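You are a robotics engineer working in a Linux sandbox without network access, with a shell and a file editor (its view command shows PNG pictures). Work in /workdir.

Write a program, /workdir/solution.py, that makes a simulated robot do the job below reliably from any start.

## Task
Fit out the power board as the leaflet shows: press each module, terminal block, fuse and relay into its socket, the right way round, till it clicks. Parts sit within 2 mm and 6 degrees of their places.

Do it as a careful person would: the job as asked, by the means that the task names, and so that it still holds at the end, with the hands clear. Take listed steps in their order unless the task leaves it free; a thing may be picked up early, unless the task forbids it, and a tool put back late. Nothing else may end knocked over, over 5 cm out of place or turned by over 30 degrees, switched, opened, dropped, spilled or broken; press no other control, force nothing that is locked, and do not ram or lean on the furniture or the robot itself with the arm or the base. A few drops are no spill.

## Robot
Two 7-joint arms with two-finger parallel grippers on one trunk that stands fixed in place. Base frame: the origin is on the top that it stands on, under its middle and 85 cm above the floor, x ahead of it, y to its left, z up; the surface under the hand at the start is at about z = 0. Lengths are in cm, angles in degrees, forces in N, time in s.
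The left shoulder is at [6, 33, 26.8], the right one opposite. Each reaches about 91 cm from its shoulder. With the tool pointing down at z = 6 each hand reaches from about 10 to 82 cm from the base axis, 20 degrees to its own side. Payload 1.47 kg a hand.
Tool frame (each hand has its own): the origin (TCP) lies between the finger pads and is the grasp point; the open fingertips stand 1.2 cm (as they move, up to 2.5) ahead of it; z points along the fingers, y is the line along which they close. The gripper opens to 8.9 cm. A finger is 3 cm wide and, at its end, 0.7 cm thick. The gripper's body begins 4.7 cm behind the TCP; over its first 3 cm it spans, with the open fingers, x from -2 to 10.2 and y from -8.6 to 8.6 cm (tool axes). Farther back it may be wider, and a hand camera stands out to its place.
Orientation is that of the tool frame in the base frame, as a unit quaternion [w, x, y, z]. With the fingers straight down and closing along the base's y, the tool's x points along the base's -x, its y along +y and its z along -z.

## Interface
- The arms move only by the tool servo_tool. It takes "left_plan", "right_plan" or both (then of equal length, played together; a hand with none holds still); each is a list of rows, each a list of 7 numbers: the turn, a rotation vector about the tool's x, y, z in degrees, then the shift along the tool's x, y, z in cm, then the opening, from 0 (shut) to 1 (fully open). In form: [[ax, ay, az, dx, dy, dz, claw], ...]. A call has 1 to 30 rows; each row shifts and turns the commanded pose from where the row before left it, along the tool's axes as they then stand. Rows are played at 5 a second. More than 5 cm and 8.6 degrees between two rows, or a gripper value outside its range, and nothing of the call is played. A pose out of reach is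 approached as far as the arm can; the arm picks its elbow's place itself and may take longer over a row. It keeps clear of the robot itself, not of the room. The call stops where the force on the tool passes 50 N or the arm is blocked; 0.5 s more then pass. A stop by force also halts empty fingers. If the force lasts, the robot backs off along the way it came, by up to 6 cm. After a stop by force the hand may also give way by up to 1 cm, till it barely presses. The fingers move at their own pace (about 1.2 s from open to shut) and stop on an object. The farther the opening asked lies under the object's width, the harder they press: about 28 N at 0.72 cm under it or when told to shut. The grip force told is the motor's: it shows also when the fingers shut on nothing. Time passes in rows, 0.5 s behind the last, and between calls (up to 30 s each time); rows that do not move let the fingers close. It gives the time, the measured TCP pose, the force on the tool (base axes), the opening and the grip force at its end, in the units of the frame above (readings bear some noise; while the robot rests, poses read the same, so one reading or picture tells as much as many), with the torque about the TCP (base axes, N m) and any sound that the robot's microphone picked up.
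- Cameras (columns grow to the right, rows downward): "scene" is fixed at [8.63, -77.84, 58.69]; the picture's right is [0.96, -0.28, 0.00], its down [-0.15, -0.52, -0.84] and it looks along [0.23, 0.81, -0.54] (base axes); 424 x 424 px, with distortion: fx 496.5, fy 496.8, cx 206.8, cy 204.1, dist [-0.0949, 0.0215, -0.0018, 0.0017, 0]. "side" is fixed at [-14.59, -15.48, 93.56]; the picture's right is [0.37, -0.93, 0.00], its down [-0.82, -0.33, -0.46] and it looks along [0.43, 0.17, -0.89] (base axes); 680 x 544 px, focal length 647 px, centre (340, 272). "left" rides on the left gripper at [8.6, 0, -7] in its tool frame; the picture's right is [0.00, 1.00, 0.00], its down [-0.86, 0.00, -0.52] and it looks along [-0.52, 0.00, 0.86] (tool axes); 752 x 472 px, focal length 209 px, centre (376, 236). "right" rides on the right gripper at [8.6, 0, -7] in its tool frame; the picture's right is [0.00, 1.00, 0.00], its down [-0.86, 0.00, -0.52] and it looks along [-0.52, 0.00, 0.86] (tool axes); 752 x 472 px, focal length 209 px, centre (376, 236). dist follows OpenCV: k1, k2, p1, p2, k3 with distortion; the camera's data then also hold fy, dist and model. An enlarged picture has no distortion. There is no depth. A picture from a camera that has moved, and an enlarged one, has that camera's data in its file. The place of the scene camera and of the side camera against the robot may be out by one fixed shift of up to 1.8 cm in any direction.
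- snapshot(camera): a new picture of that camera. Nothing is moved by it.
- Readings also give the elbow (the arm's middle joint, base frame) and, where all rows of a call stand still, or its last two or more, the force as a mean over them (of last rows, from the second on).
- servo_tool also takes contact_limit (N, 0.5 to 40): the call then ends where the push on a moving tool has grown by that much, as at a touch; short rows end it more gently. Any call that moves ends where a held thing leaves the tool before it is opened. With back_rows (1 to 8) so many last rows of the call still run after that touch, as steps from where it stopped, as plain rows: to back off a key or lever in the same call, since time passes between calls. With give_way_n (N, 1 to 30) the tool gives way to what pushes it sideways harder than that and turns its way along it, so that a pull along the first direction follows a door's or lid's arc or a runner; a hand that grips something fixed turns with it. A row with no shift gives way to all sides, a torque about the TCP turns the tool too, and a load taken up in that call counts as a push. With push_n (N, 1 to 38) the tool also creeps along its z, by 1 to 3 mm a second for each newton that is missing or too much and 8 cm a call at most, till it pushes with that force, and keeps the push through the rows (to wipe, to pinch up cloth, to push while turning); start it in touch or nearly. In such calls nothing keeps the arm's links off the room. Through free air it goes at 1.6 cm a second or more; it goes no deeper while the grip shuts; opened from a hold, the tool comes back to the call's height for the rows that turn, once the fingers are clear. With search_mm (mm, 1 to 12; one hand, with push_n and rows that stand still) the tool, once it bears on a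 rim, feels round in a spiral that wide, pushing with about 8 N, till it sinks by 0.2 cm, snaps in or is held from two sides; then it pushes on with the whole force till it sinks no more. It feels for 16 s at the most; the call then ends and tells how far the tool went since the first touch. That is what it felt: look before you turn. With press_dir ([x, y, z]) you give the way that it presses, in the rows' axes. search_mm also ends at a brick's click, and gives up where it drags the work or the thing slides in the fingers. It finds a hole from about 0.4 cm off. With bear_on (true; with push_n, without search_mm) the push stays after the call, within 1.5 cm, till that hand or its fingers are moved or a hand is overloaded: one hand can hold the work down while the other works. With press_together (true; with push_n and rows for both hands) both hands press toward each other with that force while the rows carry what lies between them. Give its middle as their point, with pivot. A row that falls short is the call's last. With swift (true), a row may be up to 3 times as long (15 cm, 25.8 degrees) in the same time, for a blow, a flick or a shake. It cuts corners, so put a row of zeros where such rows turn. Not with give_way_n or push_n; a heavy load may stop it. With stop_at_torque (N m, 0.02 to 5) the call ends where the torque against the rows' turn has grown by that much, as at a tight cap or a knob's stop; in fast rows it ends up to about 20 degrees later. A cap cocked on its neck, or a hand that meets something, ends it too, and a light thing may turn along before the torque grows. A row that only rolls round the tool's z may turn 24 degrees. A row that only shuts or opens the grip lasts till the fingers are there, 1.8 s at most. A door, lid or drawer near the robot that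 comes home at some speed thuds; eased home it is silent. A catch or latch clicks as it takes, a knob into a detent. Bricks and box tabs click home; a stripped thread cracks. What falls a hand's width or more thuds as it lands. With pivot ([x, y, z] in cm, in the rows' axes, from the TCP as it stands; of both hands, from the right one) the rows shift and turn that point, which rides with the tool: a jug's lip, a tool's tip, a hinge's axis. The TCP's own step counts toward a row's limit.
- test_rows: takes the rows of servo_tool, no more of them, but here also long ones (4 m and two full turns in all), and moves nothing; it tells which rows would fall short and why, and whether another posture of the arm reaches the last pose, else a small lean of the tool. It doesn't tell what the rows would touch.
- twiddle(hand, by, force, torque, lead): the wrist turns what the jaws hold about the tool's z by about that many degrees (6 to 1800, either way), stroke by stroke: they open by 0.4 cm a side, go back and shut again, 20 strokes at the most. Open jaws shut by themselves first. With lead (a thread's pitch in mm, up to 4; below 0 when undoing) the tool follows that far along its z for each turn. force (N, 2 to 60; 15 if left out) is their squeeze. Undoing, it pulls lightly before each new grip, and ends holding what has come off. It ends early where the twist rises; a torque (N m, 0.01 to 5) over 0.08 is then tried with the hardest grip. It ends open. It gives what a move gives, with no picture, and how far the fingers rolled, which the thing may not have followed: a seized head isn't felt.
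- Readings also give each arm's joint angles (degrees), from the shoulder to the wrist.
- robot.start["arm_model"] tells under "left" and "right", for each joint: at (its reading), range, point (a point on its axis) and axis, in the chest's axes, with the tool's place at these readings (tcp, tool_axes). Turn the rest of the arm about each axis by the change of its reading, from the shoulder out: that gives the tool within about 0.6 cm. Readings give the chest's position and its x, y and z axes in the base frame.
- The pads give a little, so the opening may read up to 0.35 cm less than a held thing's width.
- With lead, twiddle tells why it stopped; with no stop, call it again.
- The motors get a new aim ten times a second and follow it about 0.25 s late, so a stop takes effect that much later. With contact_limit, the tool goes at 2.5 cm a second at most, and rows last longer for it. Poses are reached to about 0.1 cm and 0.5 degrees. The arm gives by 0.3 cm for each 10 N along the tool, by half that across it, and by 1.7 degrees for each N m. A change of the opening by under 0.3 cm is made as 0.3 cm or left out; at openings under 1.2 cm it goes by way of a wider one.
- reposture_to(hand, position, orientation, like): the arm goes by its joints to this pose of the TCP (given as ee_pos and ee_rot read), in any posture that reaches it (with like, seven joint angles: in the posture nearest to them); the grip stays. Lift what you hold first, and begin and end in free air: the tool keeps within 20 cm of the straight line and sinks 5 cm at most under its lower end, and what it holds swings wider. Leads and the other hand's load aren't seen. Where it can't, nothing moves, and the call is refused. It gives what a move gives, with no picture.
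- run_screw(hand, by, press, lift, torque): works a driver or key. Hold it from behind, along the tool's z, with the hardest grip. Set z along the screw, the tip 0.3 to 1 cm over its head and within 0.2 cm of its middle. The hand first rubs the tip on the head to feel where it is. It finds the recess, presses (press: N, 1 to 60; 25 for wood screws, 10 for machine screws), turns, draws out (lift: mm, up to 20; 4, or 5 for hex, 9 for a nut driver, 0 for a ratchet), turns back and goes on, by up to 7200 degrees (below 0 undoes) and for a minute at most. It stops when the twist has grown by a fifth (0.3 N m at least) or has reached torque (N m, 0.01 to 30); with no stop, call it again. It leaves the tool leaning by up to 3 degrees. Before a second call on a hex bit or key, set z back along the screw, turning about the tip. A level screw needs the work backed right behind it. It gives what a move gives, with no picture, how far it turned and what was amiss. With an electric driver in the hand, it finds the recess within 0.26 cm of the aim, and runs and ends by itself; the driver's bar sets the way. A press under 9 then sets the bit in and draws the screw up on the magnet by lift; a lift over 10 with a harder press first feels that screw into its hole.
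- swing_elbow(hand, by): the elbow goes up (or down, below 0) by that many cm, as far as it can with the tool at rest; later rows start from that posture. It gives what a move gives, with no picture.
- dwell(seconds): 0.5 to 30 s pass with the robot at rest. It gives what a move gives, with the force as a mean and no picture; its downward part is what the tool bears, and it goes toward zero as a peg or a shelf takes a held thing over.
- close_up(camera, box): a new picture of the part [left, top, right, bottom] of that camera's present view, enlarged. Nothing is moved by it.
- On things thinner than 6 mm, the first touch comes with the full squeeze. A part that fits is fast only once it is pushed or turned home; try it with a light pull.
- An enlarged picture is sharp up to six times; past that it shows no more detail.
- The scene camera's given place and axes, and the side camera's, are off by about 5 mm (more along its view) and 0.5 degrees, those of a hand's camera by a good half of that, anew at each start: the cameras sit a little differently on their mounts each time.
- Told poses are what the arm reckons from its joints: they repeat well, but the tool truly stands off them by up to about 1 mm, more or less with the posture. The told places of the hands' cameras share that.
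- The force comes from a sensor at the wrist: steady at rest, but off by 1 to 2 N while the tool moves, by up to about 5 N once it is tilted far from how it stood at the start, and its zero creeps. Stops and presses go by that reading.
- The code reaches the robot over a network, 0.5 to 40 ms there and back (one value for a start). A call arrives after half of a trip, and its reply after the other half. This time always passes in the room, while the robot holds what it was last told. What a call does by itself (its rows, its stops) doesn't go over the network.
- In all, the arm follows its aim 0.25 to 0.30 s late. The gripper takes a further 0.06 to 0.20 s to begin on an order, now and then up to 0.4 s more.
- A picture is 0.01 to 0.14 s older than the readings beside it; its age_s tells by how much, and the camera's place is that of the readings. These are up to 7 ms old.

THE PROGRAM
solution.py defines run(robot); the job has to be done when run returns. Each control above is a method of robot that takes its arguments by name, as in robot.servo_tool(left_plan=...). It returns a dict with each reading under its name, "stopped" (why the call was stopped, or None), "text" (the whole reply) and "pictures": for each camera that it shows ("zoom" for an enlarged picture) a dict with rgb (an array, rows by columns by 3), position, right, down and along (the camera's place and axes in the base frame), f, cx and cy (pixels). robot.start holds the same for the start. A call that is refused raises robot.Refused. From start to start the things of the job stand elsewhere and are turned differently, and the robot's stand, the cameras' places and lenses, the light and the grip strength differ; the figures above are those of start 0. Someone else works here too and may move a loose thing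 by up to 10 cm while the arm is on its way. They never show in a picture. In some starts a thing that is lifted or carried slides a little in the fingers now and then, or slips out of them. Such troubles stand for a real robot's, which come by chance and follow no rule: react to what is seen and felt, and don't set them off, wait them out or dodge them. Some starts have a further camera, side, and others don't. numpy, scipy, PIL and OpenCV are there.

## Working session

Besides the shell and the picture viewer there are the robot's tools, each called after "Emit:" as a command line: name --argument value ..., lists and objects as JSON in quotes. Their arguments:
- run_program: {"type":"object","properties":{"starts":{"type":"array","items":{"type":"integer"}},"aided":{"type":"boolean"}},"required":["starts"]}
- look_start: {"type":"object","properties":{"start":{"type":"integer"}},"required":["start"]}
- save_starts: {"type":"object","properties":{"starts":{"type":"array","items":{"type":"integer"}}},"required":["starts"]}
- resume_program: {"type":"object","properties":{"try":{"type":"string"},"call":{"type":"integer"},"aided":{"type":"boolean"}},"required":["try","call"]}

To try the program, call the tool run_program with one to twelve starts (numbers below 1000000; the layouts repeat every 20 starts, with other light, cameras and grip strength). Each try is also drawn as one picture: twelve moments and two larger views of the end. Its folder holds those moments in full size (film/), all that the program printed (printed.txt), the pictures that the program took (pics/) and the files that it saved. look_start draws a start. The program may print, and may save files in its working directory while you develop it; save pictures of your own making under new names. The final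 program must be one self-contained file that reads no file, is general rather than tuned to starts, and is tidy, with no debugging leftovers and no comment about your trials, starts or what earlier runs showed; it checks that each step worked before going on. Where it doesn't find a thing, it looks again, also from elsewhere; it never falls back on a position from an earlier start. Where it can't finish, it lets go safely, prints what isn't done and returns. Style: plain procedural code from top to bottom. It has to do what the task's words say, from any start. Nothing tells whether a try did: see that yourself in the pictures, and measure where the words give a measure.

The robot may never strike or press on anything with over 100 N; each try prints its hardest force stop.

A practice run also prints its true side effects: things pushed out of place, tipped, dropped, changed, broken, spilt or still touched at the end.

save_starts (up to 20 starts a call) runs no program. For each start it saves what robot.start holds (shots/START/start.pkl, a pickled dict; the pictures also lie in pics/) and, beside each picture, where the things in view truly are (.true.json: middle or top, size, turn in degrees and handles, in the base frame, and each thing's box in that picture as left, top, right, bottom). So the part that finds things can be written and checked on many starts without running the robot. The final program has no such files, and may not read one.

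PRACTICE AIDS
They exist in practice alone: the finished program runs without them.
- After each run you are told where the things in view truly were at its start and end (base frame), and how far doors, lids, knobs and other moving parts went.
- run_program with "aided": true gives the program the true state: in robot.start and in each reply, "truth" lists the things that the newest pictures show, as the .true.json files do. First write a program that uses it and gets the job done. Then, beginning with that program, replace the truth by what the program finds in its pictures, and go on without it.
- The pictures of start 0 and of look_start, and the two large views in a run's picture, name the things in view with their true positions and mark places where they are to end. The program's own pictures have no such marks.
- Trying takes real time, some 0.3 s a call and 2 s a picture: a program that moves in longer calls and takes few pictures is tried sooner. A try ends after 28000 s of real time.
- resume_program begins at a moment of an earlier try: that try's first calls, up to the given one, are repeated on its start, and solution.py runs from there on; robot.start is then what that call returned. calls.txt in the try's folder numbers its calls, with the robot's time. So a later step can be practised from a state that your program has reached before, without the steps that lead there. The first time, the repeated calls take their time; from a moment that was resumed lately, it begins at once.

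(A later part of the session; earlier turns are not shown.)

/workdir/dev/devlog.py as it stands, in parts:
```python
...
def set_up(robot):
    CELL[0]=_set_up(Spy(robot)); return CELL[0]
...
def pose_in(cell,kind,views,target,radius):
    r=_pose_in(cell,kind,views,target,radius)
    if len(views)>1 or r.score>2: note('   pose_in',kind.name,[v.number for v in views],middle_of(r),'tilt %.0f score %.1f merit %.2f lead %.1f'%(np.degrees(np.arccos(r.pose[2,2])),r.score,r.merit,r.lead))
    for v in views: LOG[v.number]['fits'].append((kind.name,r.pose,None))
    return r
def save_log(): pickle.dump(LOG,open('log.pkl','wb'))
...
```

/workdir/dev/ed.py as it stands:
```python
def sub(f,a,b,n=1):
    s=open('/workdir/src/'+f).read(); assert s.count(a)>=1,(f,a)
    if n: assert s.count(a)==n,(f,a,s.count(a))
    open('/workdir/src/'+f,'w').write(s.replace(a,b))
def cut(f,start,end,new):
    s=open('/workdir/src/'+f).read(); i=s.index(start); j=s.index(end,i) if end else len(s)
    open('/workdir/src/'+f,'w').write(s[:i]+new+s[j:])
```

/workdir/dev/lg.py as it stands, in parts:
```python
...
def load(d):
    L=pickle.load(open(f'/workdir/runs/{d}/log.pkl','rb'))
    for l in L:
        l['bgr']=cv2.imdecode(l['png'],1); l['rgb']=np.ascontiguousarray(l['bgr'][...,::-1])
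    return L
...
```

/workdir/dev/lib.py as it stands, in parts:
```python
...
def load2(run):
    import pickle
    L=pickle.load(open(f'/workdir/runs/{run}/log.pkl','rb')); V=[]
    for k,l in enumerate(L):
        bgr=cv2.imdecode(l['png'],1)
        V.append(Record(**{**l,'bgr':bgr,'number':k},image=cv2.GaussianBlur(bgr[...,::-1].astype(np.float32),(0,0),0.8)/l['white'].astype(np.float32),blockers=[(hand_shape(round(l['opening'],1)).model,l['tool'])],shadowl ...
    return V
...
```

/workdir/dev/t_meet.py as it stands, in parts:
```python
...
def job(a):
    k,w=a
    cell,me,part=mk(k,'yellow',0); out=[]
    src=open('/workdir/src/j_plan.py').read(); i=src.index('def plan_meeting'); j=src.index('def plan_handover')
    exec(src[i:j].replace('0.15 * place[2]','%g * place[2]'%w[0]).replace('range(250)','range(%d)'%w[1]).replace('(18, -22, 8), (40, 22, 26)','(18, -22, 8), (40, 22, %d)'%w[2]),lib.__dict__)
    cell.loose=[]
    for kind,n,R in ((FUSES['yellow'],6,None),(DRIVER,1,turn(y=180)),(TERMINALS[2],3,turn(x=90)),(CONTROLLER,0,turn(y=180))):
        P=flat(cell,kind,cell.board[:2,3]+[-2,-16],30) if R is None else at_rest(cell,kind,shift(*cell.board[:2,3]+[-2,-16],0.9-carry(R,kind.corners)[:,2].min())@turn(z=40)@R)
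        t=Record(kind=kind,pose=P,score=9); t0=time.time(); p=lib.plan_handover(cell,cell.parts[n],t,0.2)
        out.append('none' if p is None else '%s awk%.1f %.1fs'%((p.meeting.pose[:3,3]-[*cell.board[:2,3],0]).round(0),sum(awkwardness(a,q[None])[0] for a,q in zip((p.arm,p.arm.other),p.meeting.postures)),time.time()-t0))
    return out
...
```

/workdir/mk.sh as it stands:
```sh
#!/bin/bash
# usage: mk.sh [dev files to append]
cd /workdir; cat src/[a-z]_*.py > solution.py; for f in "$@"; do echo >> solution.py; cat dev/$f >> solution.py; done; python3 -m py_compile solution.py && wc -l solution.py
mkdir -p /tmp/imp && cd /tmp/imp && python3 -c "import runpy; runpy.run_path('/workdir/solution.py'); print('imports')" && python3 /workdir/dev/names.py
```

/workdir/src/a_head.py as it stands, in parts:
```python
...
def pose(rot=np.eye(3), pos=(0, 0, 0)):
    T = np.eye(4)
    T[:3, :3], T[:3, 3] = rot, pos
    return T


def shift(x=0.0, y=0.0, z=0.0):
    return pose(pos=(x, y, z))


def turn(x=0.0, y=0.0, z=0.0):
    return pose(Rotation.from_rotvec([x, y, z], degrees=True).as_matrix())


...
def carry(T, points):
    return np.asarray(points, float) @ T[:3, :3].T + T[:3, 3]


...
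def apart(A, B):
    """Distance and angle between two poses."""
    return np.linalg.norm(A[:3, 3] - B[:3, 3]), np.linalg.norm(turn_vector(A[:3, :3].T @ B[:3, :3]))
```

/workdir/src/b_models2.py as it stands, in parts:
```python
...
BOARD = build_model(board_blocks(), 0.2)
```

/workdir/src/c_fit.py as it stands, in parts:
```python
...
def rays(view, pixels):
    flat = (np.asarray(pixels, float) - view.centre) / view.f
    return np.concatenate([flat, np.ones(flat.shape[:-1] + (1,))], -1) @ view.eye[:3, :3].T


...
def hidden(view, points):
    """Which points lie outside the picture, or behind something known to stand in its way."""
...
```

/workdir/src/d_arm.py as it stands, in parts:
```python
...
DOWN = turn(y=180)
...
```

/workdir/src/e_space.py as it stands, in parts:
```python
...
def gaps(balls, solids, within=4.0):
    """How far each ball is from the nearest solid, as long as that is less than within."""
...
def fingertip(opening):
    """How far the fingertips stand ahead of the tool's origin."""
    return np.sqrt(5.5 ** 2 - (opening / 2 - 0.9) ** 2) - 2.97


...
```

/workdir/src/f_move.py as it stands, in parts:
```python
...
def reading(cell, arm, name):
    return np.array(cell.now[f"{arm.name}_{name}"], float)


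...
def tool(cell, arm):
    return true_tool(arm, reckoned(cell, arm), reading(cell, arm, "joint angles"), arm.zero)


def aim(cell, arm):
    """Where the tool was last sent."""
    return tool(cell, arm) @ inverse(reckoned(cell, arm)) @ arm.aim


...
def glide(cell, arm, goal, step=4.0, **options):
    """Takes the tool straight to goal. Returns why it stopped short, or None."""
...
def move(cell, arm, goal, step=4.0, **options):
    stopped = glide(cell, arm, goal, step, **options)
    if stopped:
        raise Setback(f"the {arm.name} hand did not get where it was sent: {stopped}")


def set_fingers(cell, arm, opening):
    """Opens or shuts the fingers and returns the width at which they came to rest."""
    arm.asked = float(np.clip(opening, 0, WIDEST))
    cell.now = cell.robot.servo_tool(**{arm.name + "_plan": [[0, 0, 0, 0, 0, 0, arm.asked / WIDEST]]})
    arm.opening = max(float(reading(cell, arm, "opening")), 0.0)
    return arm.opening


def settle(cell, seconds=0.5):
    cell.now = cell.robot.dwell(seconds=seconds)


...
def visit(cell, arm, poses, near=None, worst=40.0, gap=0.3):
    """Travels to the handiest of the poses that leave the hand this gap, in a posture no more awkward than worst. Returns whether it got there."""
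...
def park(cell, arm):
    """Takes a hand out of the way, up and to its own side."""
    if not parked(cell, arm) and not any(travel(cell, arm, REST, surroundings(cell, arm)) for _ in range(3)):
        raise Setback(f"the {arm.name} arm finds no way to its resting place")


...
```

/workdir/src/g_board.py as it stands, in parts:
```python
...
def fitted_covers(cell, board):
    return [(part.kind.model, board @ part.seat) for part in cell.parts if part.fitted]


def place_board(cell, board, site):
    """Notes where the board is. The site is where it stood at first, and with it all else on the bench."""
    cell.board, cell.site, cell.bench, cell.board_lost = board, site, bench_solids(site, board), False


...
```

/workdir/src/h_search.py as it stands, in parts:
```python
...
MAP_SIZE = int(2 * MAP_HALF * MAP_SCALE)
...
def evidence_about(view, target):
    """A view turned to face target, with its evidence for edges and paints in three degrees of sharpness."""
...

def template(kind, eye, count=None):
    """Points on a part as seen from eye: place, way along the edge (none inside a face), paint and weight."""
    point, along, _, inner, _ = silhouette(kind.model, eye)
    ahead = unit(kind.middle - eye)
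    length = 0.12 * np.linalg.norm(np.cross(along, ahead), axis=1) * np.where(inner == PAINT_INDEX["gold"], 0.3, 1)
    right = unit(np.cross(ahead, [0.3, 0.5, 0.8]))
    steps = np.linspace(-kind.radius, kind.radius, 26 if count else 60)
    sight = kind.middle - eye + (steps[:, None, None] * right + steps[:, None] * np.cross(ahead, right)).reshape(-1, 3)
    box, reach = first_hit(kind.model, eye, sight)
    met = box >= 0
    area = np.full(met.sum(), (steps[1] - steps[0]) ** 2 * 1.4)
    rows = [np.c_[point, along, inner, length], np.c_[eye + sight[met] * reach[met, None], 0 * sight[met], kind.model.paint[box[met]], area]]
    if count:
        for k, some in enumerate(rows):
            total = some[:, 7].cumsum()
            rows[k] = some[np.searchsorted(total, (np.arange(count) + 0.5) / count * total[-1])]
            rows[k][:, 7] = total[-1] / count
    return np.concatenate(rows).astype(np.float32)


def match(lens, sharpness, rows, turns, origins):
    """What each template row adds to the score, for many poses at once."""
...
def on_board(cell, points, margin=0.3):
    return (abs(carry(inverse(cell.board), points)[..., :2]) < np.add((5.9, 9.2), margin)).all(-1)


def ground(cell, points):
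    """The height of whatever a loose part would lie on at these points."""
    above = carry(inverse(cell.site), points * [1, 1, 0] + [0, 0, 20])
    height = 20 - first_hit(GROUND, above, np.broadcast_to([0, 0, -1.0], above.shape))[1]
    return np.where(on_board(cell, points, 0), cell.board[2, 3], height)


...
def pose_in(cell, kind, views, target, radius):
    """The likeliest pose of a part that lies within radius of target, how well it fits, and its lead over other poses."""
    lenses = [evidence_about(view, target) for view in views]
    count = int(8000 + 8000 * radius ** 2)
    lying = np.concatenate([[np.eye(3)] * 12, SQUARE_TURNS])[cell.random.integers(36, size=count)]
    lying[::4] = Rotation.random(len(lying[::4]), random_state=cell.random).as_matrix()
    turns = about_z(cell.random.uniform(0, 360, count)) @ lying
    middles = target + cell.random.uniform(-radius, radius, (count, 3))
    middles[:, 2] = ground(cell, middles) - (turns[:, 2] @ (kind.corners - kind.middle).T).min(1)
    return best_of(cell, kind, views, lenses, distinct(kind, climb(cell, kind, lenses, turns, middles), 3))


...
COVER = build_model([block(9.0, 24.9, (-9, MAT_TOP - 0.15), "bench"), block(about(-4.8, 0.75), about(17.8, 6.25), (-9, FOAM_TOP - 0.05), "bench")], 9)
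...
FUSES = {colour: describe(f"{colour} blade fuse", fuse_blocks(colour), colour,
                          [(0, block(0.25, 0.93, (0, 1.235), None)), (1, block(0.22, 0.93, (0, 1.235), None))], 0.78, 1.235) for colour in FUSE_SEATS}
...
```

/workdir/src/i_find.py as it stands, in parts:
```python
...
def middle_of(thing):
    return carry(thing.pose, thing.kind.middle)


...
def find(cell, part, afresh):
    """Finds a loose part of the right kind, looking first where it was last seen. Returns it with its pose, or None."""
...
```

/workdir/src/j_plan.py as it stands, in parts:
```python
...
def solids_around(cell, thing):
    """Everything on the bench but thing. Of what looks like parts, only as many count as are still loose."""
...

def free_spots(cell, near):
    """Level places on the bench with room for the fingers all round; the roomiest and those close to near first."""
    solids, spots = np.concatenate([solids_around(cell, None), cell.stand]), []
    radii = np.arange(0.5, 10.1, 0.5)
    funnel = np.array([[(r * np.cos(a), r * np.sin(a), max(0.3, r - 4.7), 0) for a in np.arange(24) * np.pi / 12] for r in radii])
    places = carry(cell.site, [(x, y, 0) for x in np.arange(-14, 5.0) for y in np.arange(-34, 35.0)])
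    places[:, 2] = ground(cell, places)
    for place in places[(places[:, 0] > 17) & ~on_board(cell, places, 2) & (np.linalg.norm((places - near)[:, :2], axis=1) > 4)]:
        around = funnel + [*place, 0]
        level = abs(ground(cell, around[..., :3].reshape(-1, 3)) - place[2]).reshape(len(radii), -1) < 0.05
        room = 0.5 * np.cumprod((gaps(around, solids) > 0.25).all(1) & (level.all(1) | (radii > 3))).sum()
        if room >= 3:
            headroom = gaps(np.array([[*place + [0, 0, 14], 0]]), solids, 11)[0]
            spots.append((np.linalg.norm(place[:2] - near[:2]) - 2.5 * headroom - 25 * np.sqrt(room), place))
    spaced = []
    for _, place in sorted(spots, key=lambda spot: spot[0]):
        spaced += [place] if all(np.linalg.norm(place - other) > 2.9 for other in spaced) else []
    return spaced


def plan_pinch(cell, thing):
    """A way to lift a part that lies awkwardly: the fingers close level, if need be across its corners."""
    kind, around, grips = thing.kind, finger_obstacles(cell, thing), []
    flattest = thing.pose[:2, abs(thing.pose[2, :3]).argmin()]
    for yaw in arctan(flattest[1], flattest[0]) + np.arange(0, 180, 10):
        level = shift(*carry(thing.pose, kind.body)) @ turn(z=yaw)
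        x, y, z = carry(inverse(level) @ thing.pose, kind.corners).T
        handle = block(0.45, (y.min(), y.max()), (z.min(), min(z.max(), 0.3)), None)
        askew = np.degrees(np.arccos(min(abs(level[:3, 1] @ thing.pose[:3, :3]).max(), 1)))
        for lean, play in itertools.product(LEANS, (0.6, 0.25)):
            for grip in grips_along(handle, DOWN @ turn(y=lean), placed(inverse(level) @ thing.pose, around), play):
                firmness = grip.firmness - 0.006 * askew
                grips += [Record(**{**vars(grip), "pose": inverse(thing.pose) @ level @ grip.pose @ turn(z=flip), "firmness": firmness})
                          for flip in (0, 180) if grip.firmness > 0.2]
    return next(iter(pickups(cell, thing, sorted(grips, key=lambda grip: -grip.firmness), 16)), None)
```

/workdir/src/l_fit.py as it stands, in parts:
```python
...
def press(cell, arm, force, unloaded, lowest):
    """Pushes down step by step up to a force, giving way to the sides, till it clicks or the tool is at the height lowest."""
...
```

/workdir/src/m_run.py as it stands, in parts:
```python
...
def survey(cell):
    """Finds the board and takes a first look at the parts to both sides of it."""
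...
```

View /tmp/m.png

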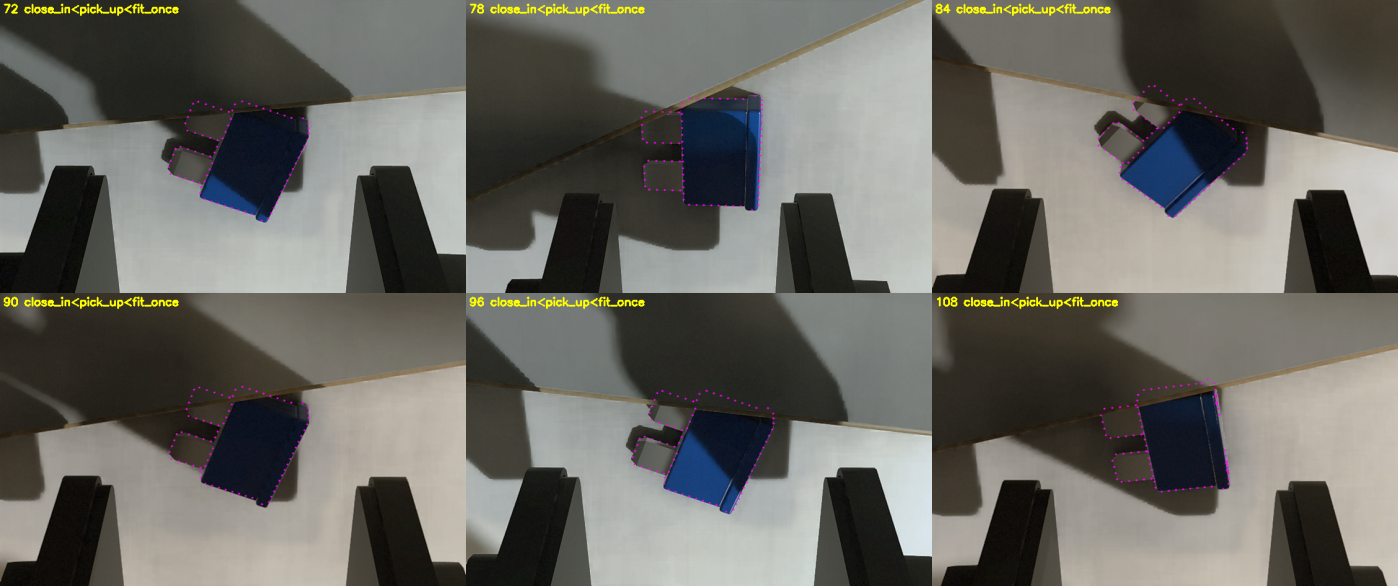

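```bash
cd /workdir && cat > /tmp/e1.py <<'E'
exec(open('/workdir/dev/ed.py').read())
cut('j_plan.py','def free_spots(cell, near):','def plan_pinch(cell, thing):','''def room_about(cell, place, solids):
    """How far from a place on the bench there is room for the fingers all round; close by, the bench also has to be level."""
    radii = np.arange(0.5, 10.1, 0.5)
    funnel = np.array([[(r * np.cos(a), r * np.sin(a), max(0.3, r - 4.7), 0) for a in np.arange(24) * np.pi / 12] for r in radii]) + [*place, 0]
    level = abs(ground(cell, funnel[..., :3].reshape(-1, 3)) - place[2]).reshape(len(radii), -1) < 0.05
    return 0.5 * np.cumprod((gaps(funnel, solids) > 0.25).all(1) & (level.all(1) | (radii > 3))).sum()


def free_spots(cell, near):
    """Level places on the bench with room for the fingers all round; the roomiest and those close to near first."""
    solids, spots = np.concatenate([solids_around(cell, None), cell.stand]), []
    places = carry(cell.site, [(x, y, 0) for x in np.arange(-14, 5.0) for y in np.arange(-34, 35.0)])
    places[:, 2] = ground(cell, places)
    for place in places[(places[:, 0] > 17) & ~on_board(cell, places, 2) & (np.linalg.norm((places - near)[:, :2], axis=1) > 4)]:
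        room = room_about(cell, place, solids)
        if room >= 3:
            headroom = gaps(np.array([[*place + [0, 0, 14], 0]]), solids, 11)[0]
            spots.append((np.linalg.norm(place[:2] - near[:2]) - 2.5 * headroom - 25 * np.sqrt(room), place))
    spaced = []
    for _, place in sorted(spots, key=lambda spot: spot[0]):
        spaced += [place] if all(np.linalg.norm(place - other) > 2.9 for other in spaced) else []
    return spaced


''')
E
cat dev/ed.py; cat > dev/x_drag.py <<'E'
def truth_of(cell,name):
    r=cell.robot.snapshot(camera='scene'); a=[t for t in r.get('truth',[]) if t['name']==name]
    for cam in('left','right'):
        if not a: r=cell.robot.snapshot(camera=cam); a=[t for t in r.get('truth',[]) if t['name']==name]
    return a and (a[0]['centre'],a[0].get('yaw'))
def run(robot):
    cell=set_up(robot); survey(cell)
    for part,way in ((cell.parts[5],(-3,0)),(cell.parts[6],(-2,3))):
        part.last_seen=5; thing=find(cell,part,False); m=middle_of(thing); arm=cell.arms[0]
        top=carry(thing.pose,thing.kind.corners)[:,2].max()
        for lean,force in ((0,3),(25,3),(0,8)):
            set_fingers(cell,arm,0); tip=fingertip(0)
            poses=[shift(m[0]-0.15,m[1],top)@turn(z=yaw)@DOWN@turn(y=lean)@shift(-1.45*np.sign(lean)*-1,0,-tip) for yaw in (90,270)]
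            park(cell,arm.other); ok=visit(cell,arm,[shift(z=7)@T for T in poses]); T=min(poses,key=lambda T:apart(T,tool(cell,arm))[1])
            move(cell,arm,shift(z=0.6)@T,1.5,contact_limit=4); settle(cell); f0=reading(cell,arm,'wrist_force')
            glide(cell,arm,shift(z=-0.5)@T,0.08,contact_limit=2)
            press(cell,arm,force,f0,T[2,3]-0.5); settle(cell)
            a=truth_of(cell,part.kind.name); f1=reading(cell,arm,'wrist_force')-f0; p0=tool(cell,arm)[:3,3]
            glide(cell,arm,shift(*way)@aim(cell,arm),0.4); settle(cell); f2=reading(cell,arm,'wrist_force')-f0; p1=tool(cell,arm)[:3,3]
            move(cell,arm,shift(z=7)@tool(cell,arm)); b=truth_of(cell,part.kind.name)
            print(part.kind.name,'lean',lean,'F',f1,f2,'moved',p1-p0,'dz',p0[2]-T[2,3],a,b)
            if b: m=np.array(b[0])
            way=(0,-3) if way[0] else (0,3)
    save_log()
E
python3 /tmp/e1.py; ./mk.sh devlog.py devrun.py x_drag.py | grep -v "unused local"
```

```text
def sub(f,a,b,n=1):
    s=open('/workdir/src/'+f).read(); assert s.count(a)>=1,(f,a)
    if n: assert s.count(a)==n,(f,a,s.count(a))
    open('/workdir/src/'+f,'w').write(s.replace(a,b))
def cut(f,start,end,new):
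    s=open('/workdir/src/'+f).read(); i=s.index(start); j=s.index(end,i) if end else len(s)
    open('/workdir/src/'+f,'w').write(s[:i]+new+s[j:])
2154 solution.py
imports
undefined: set() unused: {'fuse_blocks', 'edge_colour', 'terminal_blocks', 'inner'}
```

Emit:
run_program --starts '[2]' --aided true

```text
start 2: the program ran to its end; ended at 219 s after 166 calls; force stops 0; side effects: none; picture: runs/027_start2/film.png
truly, at the start (base frame, cm): plug-in relay middle [27.1, 18.6, 1.8], turned 125.0 degrees; plug-in relay middle [30.7, 2.7, 2.7], turned -57.0 degrees; red blade fuse middle [23.0, 4.8, 2.2], turned -90.0 degrees; blue blade fuse middle [17.5, 0.2, 0.2], turned 154.0 degrees; yellow blade fuse middle [18.8, 13.1, 0.2], turned -171.0 degrees; small terminal block middle [17.3, -27.1, 1.0], turned 107.0 degrees; large terminal block middle [23.0, -27.8, 1.9], turned -85.0 degrees; driver module middle [33.4, -33.4, 1.9], turned -175.0 degrees; controller module middle [31.2, -27.8, 1.6], turned -96.0 degrees; fifth-lowest-row far-right drawer middle [66.4, -30.9, 26.2], slid to 0.4 (shut 0.0, open 11.8); motors drawer middle [66.8, -30.9, 30.7], slid to 0.0 (shut 0.0, open 11.8); terminals drawer middle [66.9, 4.9, 30.7], slid to 0.0 (shut 0.0, open 11.8); boards drawer middle [66.8, 7.9, 35.0], slid to 0.0 (shut 0.0, open 11.8); proto drawer middle [66.8, -27.9, 35.0], slid to 0.0 (shut 0.0, open 11.8); relays drawer middle [66.9, 10.8, 30.7], slid to 0.0 (shut 0.0, open 11.8); nuts drawer middle [66.8, -24.9, 30.7], slid to 0.0 (shut 0.0, open 11.8)
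truly, at the end (base frame, cm): plug-in relay middle [27.1, 18.6, 1.8], turned 125.0 degrees; plug-in relay middle [30.7, 1.2, 2.7], turned -56.0 degrees; red blade fuse middle [23.0, 3.2, 2.2], turned -89.0 degrees; blue blade fuse middle [15.0, 1.1, 0.2], turned 154.0 degrees; yellow blade fuse middle [18.9, 15.8, 0.2], turned -172.0 degrees; small terminal block middle [17.3, -27.1, 1.0], turned 107.0 degrees; large terminal block middle [23.5, -29.4, 1.9], turned -84.0 degrees; driver module middle [34.0, -34.9, 1.9], turned -174.0 degrees; controller module middle [31.6, -29.3, 1.6], turned -95.0 degrees; sweep button middle [23.7, 25.8, 3.3], slid to -0.0 (shut 0.0, open 0.3); battery pack middle [29.1, 26.2, 4.6], turned -90.0 degrees; servo tester switch middle [23.7, 29.4, 3.2], turned to -12.0 degrees (shut -12.0, open 12.0); servo tester middle [26.5, 30.0, 3.5], turned -90.0 degrees; servo angle dial middle [24.1, 33.8, 3.9], turned to -0.0 degrees (shut -90.0, open 90.0); servo horn middle [29.9, 32.8, 7.1], turned to -0.0 degrees (shut -92.0, open 92.0); jumper wire middle [20.6, 37.8, 0.2], turned 50.0 degrees
truly, parts that move: fifth-lowest-row far-right drawer slides from 0 (shut) to 118 (open) mm: 4 at the start, 4 to 4 on the way, 4 at the end; motors drawer slides from 0 (shut) to 118 (open) mm: 0 at the start, 0 to 0 on the way, 0 at the end; terminals drawer slides from 0 (shut) to 118 (open) mm: 0 at the start, 0 to 0 on the way, 0 at the end; boards drawer slides from 0 (shut) to 118 (open) mm: 0 at the start, 0 to 0 on the way, 0 at the end; proto drawer slides from 0 (shut) to 118 (open) mm: 0 at the start, 0 to 0 on the way, 0 at the end; relays drawer slides from 0 (shut) to 118 (open) mm: 0 at the start, 0 to 0 on the way, 0 at the end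; nuts drawer slides from 0 (shut) to 118 (open) mm: 0 at the start, 0 to 0 on the way, 0 at the end; fifth-lowest-row seventh-from-left drawer slides from 0 (shut) to 118 (open) mm: 0 at the start, 0 to 0 on the way, 0 at the end
blue blade fuse lean 0 F [ 0.6 -0.1  4.4] [ 1.2 -0.1  5.1] moved [-2.95  0.02  0.02] dz -0.041600059224510044 ([17.5, 0.3, 0.3], 154.0) ([14.8, 0.4, 0.2], 154.0)
blue blade fuse lean 25 F [-1.  -0.4  5.7] [0.  2.  5.7] moved [ 0.04 -2.94  0.03] dz -0.1435887055243854 ([14.8, 0.4, 0.2], 154.0) ([14.8, -2.3, 0.2], 154.0)
blue blade fuse lean 0 F [-0.4 -1.4  9.5] [ 0.3 -1.7  9.3] moved [ 0.01  2.93 -0.01] dz -0.05348096879186848 ([15.1, -1.8, 0.2], 154.0) ([15.0, 1.1, 0.2], 154.0)
yellow blade fuse lean 0 F [-0.7 -1.8  5.2] [ 0.1  0.1 -0.6] moved [-1.94  2.98 -0.2 ] dz 0.313080252414053 ([18.8, 13.1, 0.2], -171.0) ([18.8, 13.1, 0.2], -171.0)
yellow blade fuse lean 25 F [-0.9 -1.5  5.2] [-0.3 11.2  6.5] moved [-0.22 -2.25  0.31] dz -0.15242558168533904 ([18.8, 13.1, 0.2], -171.0) ([18.8, 13.0, 0.2], -171.0)
yellow blade fuse lean 0 F [-0.3 -0.7  8.6] [ 0.7 -1.4  7.8] moved [0.05 2.89 0.02] dz -0.08116762198489624 ([18.9, 13.0, 0.3], -172.0) ([18.9, 15.8, 0.2], -172.0)
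```

```bash
cd /workdir; cat > dev/pinches.py <<'E'
import re,glob,sys
rows=[]
for f in sorted(glob.glob('/workdir/runs/0[2-9]*/dev.txt')):
    if int(f.split('/')[3][:3])<int(sys.argv[1]): continue
    L=open(f).read().split('\n')
    for i,l in enumerate(L):
        m=re.match(r'===== ([a-z].*) t ',l)
        if m: part=m.group(1)
        if l.startswith('PLAN '+sys.argv[2]) and 'none' not in l:
            nxt=next(x for x in L[i+1:]+['PLAN'] if x.startswith(('SETBACK','PLAN','=====')))
            out='ok' if not nxt.startswith('SETBACK') else 'met' if 'met something' in nxt else 'stay' if 'stay' in nxt or 'come up' in nxt else 'slip' if 'left the tool' in nxt else nxt.split()[1][:12]
            rows.append((float(re.search(r' f(-?[\d.]+)',l).group(1)),out,part.split()[-1]))
rows.sort()
print(' '.join(f'{a:.2f}{c[0]}:{b}' for a,b,c in rows))
E
python3 dev/pinches.py 20 plan_pinch; echo; python3 dev/pinches.py 20 plan_handover | tr ' ' '\n' | grep -v ":ok" | tr '\n' ' '; python3 dev/pinches.py 20 plan_handover | wc -w;  python3 dev/pinches.py 20 plan_direct | tr ' ' '\n' | grep -v ":ok" | tr '\n' ' '; python3 dev/pinches.py 20 plan_direct | wc -w
```

```text
0.13f:ok 0.18f:ok 0.18f:stay 0.24f:ok 0.26f:approach<pic 0.26f:ok 0.26f:ok 0.26f:ok 0.26f:slip 0.31f:stay 0.31f:stay 0.34f:stay 0.38f:ok 0.38f:ok 0.40f:ok 0.40f:stay 0.41f:stay 0.41f:stay 0.43f:stay 0.44f:ok 0.45f:stay 0.45f:stay 0.46f:ok 0.48f:met 0.49f:met 0.49f:ok 0.49f:ok 0.49f:stay 0.50f:put_down<fit 0.52f:ok 0.53b:ok 0.53f:ok 0.54b:ok 0.54f:ok 0.55f:ok 0.55f:ok 0.55f:ok 0.55f:ok 0.55f:stay 0.56f:ok 0.57f:ok 0.59f:met 0.59f:met 0.59f:met 0.59f:met 0.59f:met 0.59f:met 0.59f:met 0.59f:met 0.59f:met 0.59f:met 0.59f:met 0.59f:met 0.59f:met 0.59f:met 0.59f:met 0.59f:met 0.59f:met 0.59f:met 0.59b:ok 0.59f:ok 0.59f:ok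 0.59f:ok 0.59f:ok 0.59f:ok 0.59f:ok 0.59f:ok 0.59f:ok 0.59f:slip 0.60f:met 0.60f:ok 0.60f:ok 0.60f:ok 0.60f:ok 0.60f:ok 0.60f:ok 0.61f:ok 0.61f:ok 0.61f:ok 0.61f:ok 0.61f:ok 0.61f:ok 0.61f:ok 0.61f:ok 0.61f:ok 0.62b:close_in<pic 0.62f:close_in<pic 0.62f:ok 0.62f:ok 0.62f:ok 0.62f:ok 0.62f:ok 0.62f:ok 0.62f:ok 0.62f:ok 0.62f:slip 0.63f:met 0.63f:ok 0.65f:ok 0.65f:slip 0.66m:close_in<pic 0.67f:ok 0.69b:ok 0.69f:ok 0.71b:ok 0.72f:met 0.73f:met 0.74b:close_in<pic 0.74b:close_in<pic 0.74b:close_in<pic 0.74b:close_in<pic 0.74b:close_in<pic 0.74b:close_in<pic 0.74b:close_in<pic 0.74b:close_in<pic 0.74b:met 0.74b:met 0.74b:met 0.74b:met 0.74b:met 0.74b:met 0.74b:met 0.74b:met 0.74b:met 0.74b:met 0.74b:met 0.74b:met 0.75b:close_in<pic 0.75b:close_in<pic 0.75b:close_in<pic 0.75b:close_in<pic 0.75b:close_in<pic 0.75b:close_in<pic 0.75b:close_in<pic 0.75b:close_in<pic 0.75b:close_in<pic 0.75b:close_in<pic 0.75b:close_in<pic 0.75b:close_in<pic 0.75f:ok 0.76f:met 0.76f:ok 0.77b:ok 0.78b:met 0.78b:met 0.78b:met 0.78b:met 0.78b:met 0.78b:met 0.78b:met 0.78f:ok 0.79f:close_in<pic 0.79b:met 0.79b:met 0.79b:met 0.79b:met 0.79b:met 0.80b:met 0.80b:met 0.80b:met 0.80b:met 0.80b:met 0.80b:met 0.80b:met 0.80b:met 0.80b:met 0.80b:met 0.80b:met 0.80b:met 0.80b:met 0.80b:met 0.80b:met 0.80b:met 0.80b:met 0.80b:met 0.80b:met 0.81f:met 0.81b:ok 0.81f:ok 0.82f:met

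0.28f:close_in<han 0.28f:grasp<hand_o 0.28f:slip 0.36b:slip 0.57f:grasp<hand_o 0.58b:slip 0.66b:slip 0.67m:hand_over<fi 0.76b:close_in<pic 0.84b:slip 0.88m:slip 0.88m:slip 0.93r:close_in<pic 134
0.30f:approach<pic 0.30f:approach<pic 0.79b:met 0.81m:close_in<pic 0.82b:slip 0.82m:slip 0.82m:slip 0.82m:slip 0.84m:close_in<pic 0.84m:close_in<pic 0.84m:slip 0.86b:slip 0.88b:slip 0.90b:close_in<pic 0.91b:close_in<pic 0.93b:close_in<pic 0.96b:close_in<pic 0.96b:close_in<pic 0.96b:close_in<pic 0.96b:close_in<pic 0.96b:close_in<pic 0.96b:slip 0.96b:slip 0.98r:close_in<pic 0.98r:met 0.98r:slip 0.98r:slip 235
```

```bash
cd /workdir/dev && cat > t_tuck.py <<'E'
from lib import *
import pickle,time
V=load2('026_start101'); cell=set_up(Record(start=pickle.load(open('/workdir/shots/0/start.pkl','rb')))); B=V[-1].board; place_board(cell,B,B)
for p in cell.parts[:4]: p.fitted=True
K=FUSES['red']
sets=[v.number for v in V if v.caller.startswith('inspect') and v.tag=='red blade fuse' and np.linalg.norm(v.target[:2]-[29.7,6.6])<1.5]
print(sets)
for v in V: v.blockers=v.blockers+[(COVER,B),(BOARD,B)]+fitted_covers(cell,B)
groups={}
for n in sets: groups.setdefault(tuple(V[n].target),[]).append(n)
for t,g in groups.items():
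    for k in range(2,len(g)+1):
        r=pose_in(cell,K,[V[n] for n in g[:k]],np.array(t),0.9)
        print(np.round(t,1),g[:k],middle_of(r),'z axis',r.pose[:3,2].round(2),'score %.1f merit %.2f lead %.1f'%(r.score,r.merit,r.lead))
E
export OMP_NUM_THREADS=1 OPENBLAS_NUM_THREADS=1; time python3 t_tuck.py
```

```text
[86, 87, 88, 89, 90, 115, 116, 117, 118, 191, 192, 193, 194, 197, 198, 199, 200, 223, 224, 225, 226]
[29.6  6.7  1.7] [86, 87] [29.816  6.541  2.158] z axis [-0.32  0.45 -0.83] score 3.3 merit 0.13 lead 0.7
[29.6  6.7  1.7] [86, 87, 88] [29.777  6.423  2.131] z axis [ 0.03  0.61 -0.79] score 4.8 merit 0.11 lead 1.2
[29.6  6.7  1.7] [86, 87, 88, 89] [29.638  6.159  1.436] z axis [-0.04  0.98  0.22] score 10.6 merit 0.31 lead 5.1
[29.6  6.7  1.7] [86, 87, 88, 89, 90] [29.603  6.786  1.699] z axis [ 0.04 -0.84 -0.55] score 3.0 merit -0.02 lead 0.7
[29.6  6.7  1.7] [115, 116] [29.831  6.525  2.123] z axis [-0.33  0.44 -0.83] score 2.9 merit 0.11 lead 0.2
[29.6  6.7  1.7] [115, 116, 117] [29.75   6.414  2.065] z axis [-0.28  0.48 -0.83] score 4.3 merit 0.09 lead 1.1
[29.6  6.7  1.7] [115, 116, 117, 118] [29.575  6.433  2.084] z axis [-0.02  0.61 -0.79] score 6.1 merit 0.11 lead 0.5
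[29.6  6.8  1.6] [191, 192] [29.653  6.844  2.114] z axis [-0.03 -0.09 -1.  ] score 4.9 merit 0.22 lead 0.6
[29.6  6.8  1.6] [191, 192, 193] [29.573  6.904  1.463] z axis [ 0.02 -0.4   0.92] score 4.5 merit 0.12 lead 0.5
[29.6  6.8  1.6] [191, 192, 193, 194] [29.523  6.862  1.383] z axis [ 0.   -0.35  0.94] score 4.7 merit 0.08 lead 0.6
[29.5  6.6  1.9] [197, 198] [29.548  6.536  2.189] z axis [ 0.07  0.33 -0.94] score 4.2 merit 0.22 lead 0.4
[29.5  6.6  1.9] [197, 198, 199] [29.433  6.56   2.125] z axis [ 0.26  0.32 -0.91] score 3.2 merit 0.14 lead 0.5
[29.5  6.6  1.9] [197, 198, 199, 200] [29.594  6.864  1.457] z axis [ 0.23 -0.38  0.89] score 4.1 merit 0.12 lead 3.6
[29.   6.8  2.3] [223, 224] [29.43   6.516  2.244] z axis [ 0.15  0.25 -0.96] score 4.3 merit 0.27 lead 0.6
[29.   6.8  2.3] [223, 224, 225] [29.458  6.607  2.135] z axis [ 0.33  0.41 -0.85] score 2.1 merit 0.08 lead 0.1
[29.   6.8  2.3] [223, 224, 225, 226] [29.604  6.869  1.445] z axis [ 0.   -0.45  0.89] score 3.7 merit 0.11 lead 1.9
real	0m21.687s
user	0m19.962s
sys	0m1.633s
```

```bash
cd /workdir && python3 - <<'E'
exec(open('/workdir/dev/ed.py').read())
sub('h_search.py','''def template(kind, eye, count=None):''','''def allow_for_cover(lens, height):
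    """Where something known would hide a part that lies at this height, a lack of evidence does not count in the rough search."""
    origin, steps = lens.eye[:3, 3], np.arange(2, MAP_SIZE, 4)
    sight = rays(lens, np.stack(np.meshgrid(steps, steps), -1)).reshape(-1, 3)
    covered = hidden(lens.view, origin + sight * (height - origin[2]) / sight[:, 2:]).reshape(len(steps), -1).repeat(4, 0).repeat(4, 1)
    lens.maps[:2] = [np.where(covered, np.maximum(maps, 0), maps) for maps in lens.maps[:2]]
    return lens


def template(kind, eye, count=None):''')
sub('h_search.py','''    lenses = [evidence_about(view, target) for view in views]
    count =''','''    lenses = [allow_for_cover(evidence_about(view, target), target[2]) for view in views]
    count =''')
E
cd dev; export OMP_NUM_THREADS=1 OPENBLAS_NUM_THREADS=1; time python3 t_tuck.py; cat t_pose.py | cut -c1-220
```

```text
[86, 87, 88, 89, 90, 115, 116, 117, 118, 191, 192, 193, 194, 197, 198, 199, 200, 223, 224, 225, 226]
[29.6  6.7  1.7] [86, 87] [29.622  6.148  1.658] z axis [-0.13  0.97 -0.22] score 5.1 merit 0.24 lead 0.3
[29.6  6.7  1.7] [86, 87, 88] [29.654  6.173  1.534] z axis [-0.04  0.99  0.16] score 5.5 merit 0.16 lead 2.3
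[29.6  6.7  1.7] [86, 87, 88, 89] [29.662  6.148  1.642] z axis [-0.05  1.   -0.08] score 10.7 merit 0.28 lead 6.0
[29.6  6.7  1.7] [86, 87, 88, 89, 90] [29.647  6.127  1.547] z axis [-0.05  1.    0.06] score 10.0 merit 0.24 lead 6.5
[29.6  6.7  1.7] [115, 116] [29.714  6.148  1.735] z axis [-0.14  0.94 -0.31] score 5.1 merit 0.26 lead 1.1
[29.6  6.7  1.7] [115, 116, 117] [29.653  6.104  1.582] z axis [-0.06  1.   -0.02] score 7.6 merit 0.28 lead 1.9
[29.6  6.7  1.7] [115, 116, 117, 118] [29.648  6.143  1.53 ] z axis [-0.05  1.    0.03] score 10.6 merit 0.29 lead 2.2
[29.6  6.8  1.6] [191, 192] [29.637  6.165  1.542] z axis [-0.04  1.    0.01] score 6.0 merit 0.28 lead 2.4
[29.6  6.8  1.6] [191, 192, 193] [29.628  6.174  1.485] z axis [-0.05  0.98  0.18] score 7.7 merit 0.26 lead 3.3
[29.6  6.8  1.6] [191, 192, 193, 194] [29.628  6.174  1.603] z axis [-0.05  1.   -0.03] score 10.8 merit 0.30 lead 5.8
[29.5  6.6  1.9] [197, 198] [29.652  6.072  1.514] z axis [-0.06  0.99  0.08] score 4.6 merit 0.24 lead 0.2
[29.5  6.6  1.9] [197, 198, 199] [29.57   5.956  1.376] z axis [-0.06  0.99  0.1 ] score 3.1 merit 0.09 lead 0.3
[29.5  6.6  1.9] [197, 198, 199, 200] [29.59   5.976  1.411] z axis [-0.05  1.    0.03] score 6.6 merit 0.17 lead 3.4
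[29.   6.8  2.3] [223, 224] [29.484  6.562  2.153] z axis [ 0.23  0.33 -0.92] score 4.4 merit 0.23 lead 0.5
[29.   6.8  2.3] [223, 224, 225] [29.891  6.503  1.908] z axis [-0.52  0.36 -0.77] score 2.5 merit 0.09 lead 0.5
[29.   6.8  2.3] [223, 224, 225, 226] [29.54   6.79   1.361] z axis [ 0.2  -0.29  0.93] score 3.6 merit 0.10 lead 2.0
from lib import *
from mont import mont
import sys,time,pickle
from multiprocessing import Pool
KN={k.name:k for k in KINDS}
def cases(run):
    V=load3(run); G={}
    for v in V:
        if '[' in v.tag: G.setdefault(v.tag,[]).append(v)
    B=V[-1].board
    for tag,vs in G.items():
        name=tag[:tag.index('[')]; X=vs[0].target
        T=[t for v in vs for t in (v.truth or []) if t['name']==name and np.linalg.norm(np.array(t['centre'])-X)<11]
        T=sorted(T,key=lambda t:np.linalg.norm(np.array(t['centre'])-X))
        for v in vs: v.blockers.append((COVER,B))
        yield KN[name],vs,X,(T[0] if T else None),B
def job(a):
    run,names,nv,rad=a; out=[]
    for kind,vs,X,t,B in cases(run):
        if not any(kind.name.startswith(n) for n in names): continue
        cell=Record(board=B,random=np.random.default_rng(0)); t0=time.time()
        r=pose_in(cell,kind,vs[:nv],X+[*cell.random.uniform(-.6*rad,.6*rad,2),0],rad)
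        P=r.pose; c=carry(P,kind.middle); tilt=np.degrees(np.arccos(P[2,2]))
        sup=[fit_pose(kind.model,P,[v],(.05,.05,.05,1e-3,1e-3,1e-3),(.05,.03,.015))[1] for v in vs]
        bad=np.linalg.norm(c-X)>.25 or (t and abs(tilt-t.get('tilt',0))>10)
        out.append((f"{run[-2:]} {kind.name[:9]:9} d {np.linalg.norm(c-X):.2f} tilt {tilt:3.0f}/{t and t.get('tilt')} merit {r.merit:.2f} lead {r.lead:4.1f} sup {np.round(sup,2)} {time.time()-t0:.1f}s"+(' BAD' if bad els
    return out
if __name__=='__main__':
    nv=int(sys.argv[1]); rad=float(sys.argv[2]); names=sys.argv[3].split(',') if len(sys.argv)>3 else ['']
    import glob,os
    runs=[os.path.basename(p) for p in sorted(glob.glob('/workdir/runs/'+(sys.argv[4] if len(sys.argv)>4 else '009*')))]
    R=sum(Pool(2).map(job,[(r,names,nv,rad) for r in runs]),[])
    R.sort(key=lambda r:(not r[2],r[3]))
    for r in R[:16]: print(r[0])
    print(len(R),'cases',sum(bool(r[2]) for r in R),'bad; merit',np.percentile([r[4] for r in R],[0,10,50,100]))
    mont([i for r in R[:16] for i in (r[1]+[r[1][0]*0])[:3]],12)
real	0m22.825s
user	0m21.169s
sys	0m1.704s
```

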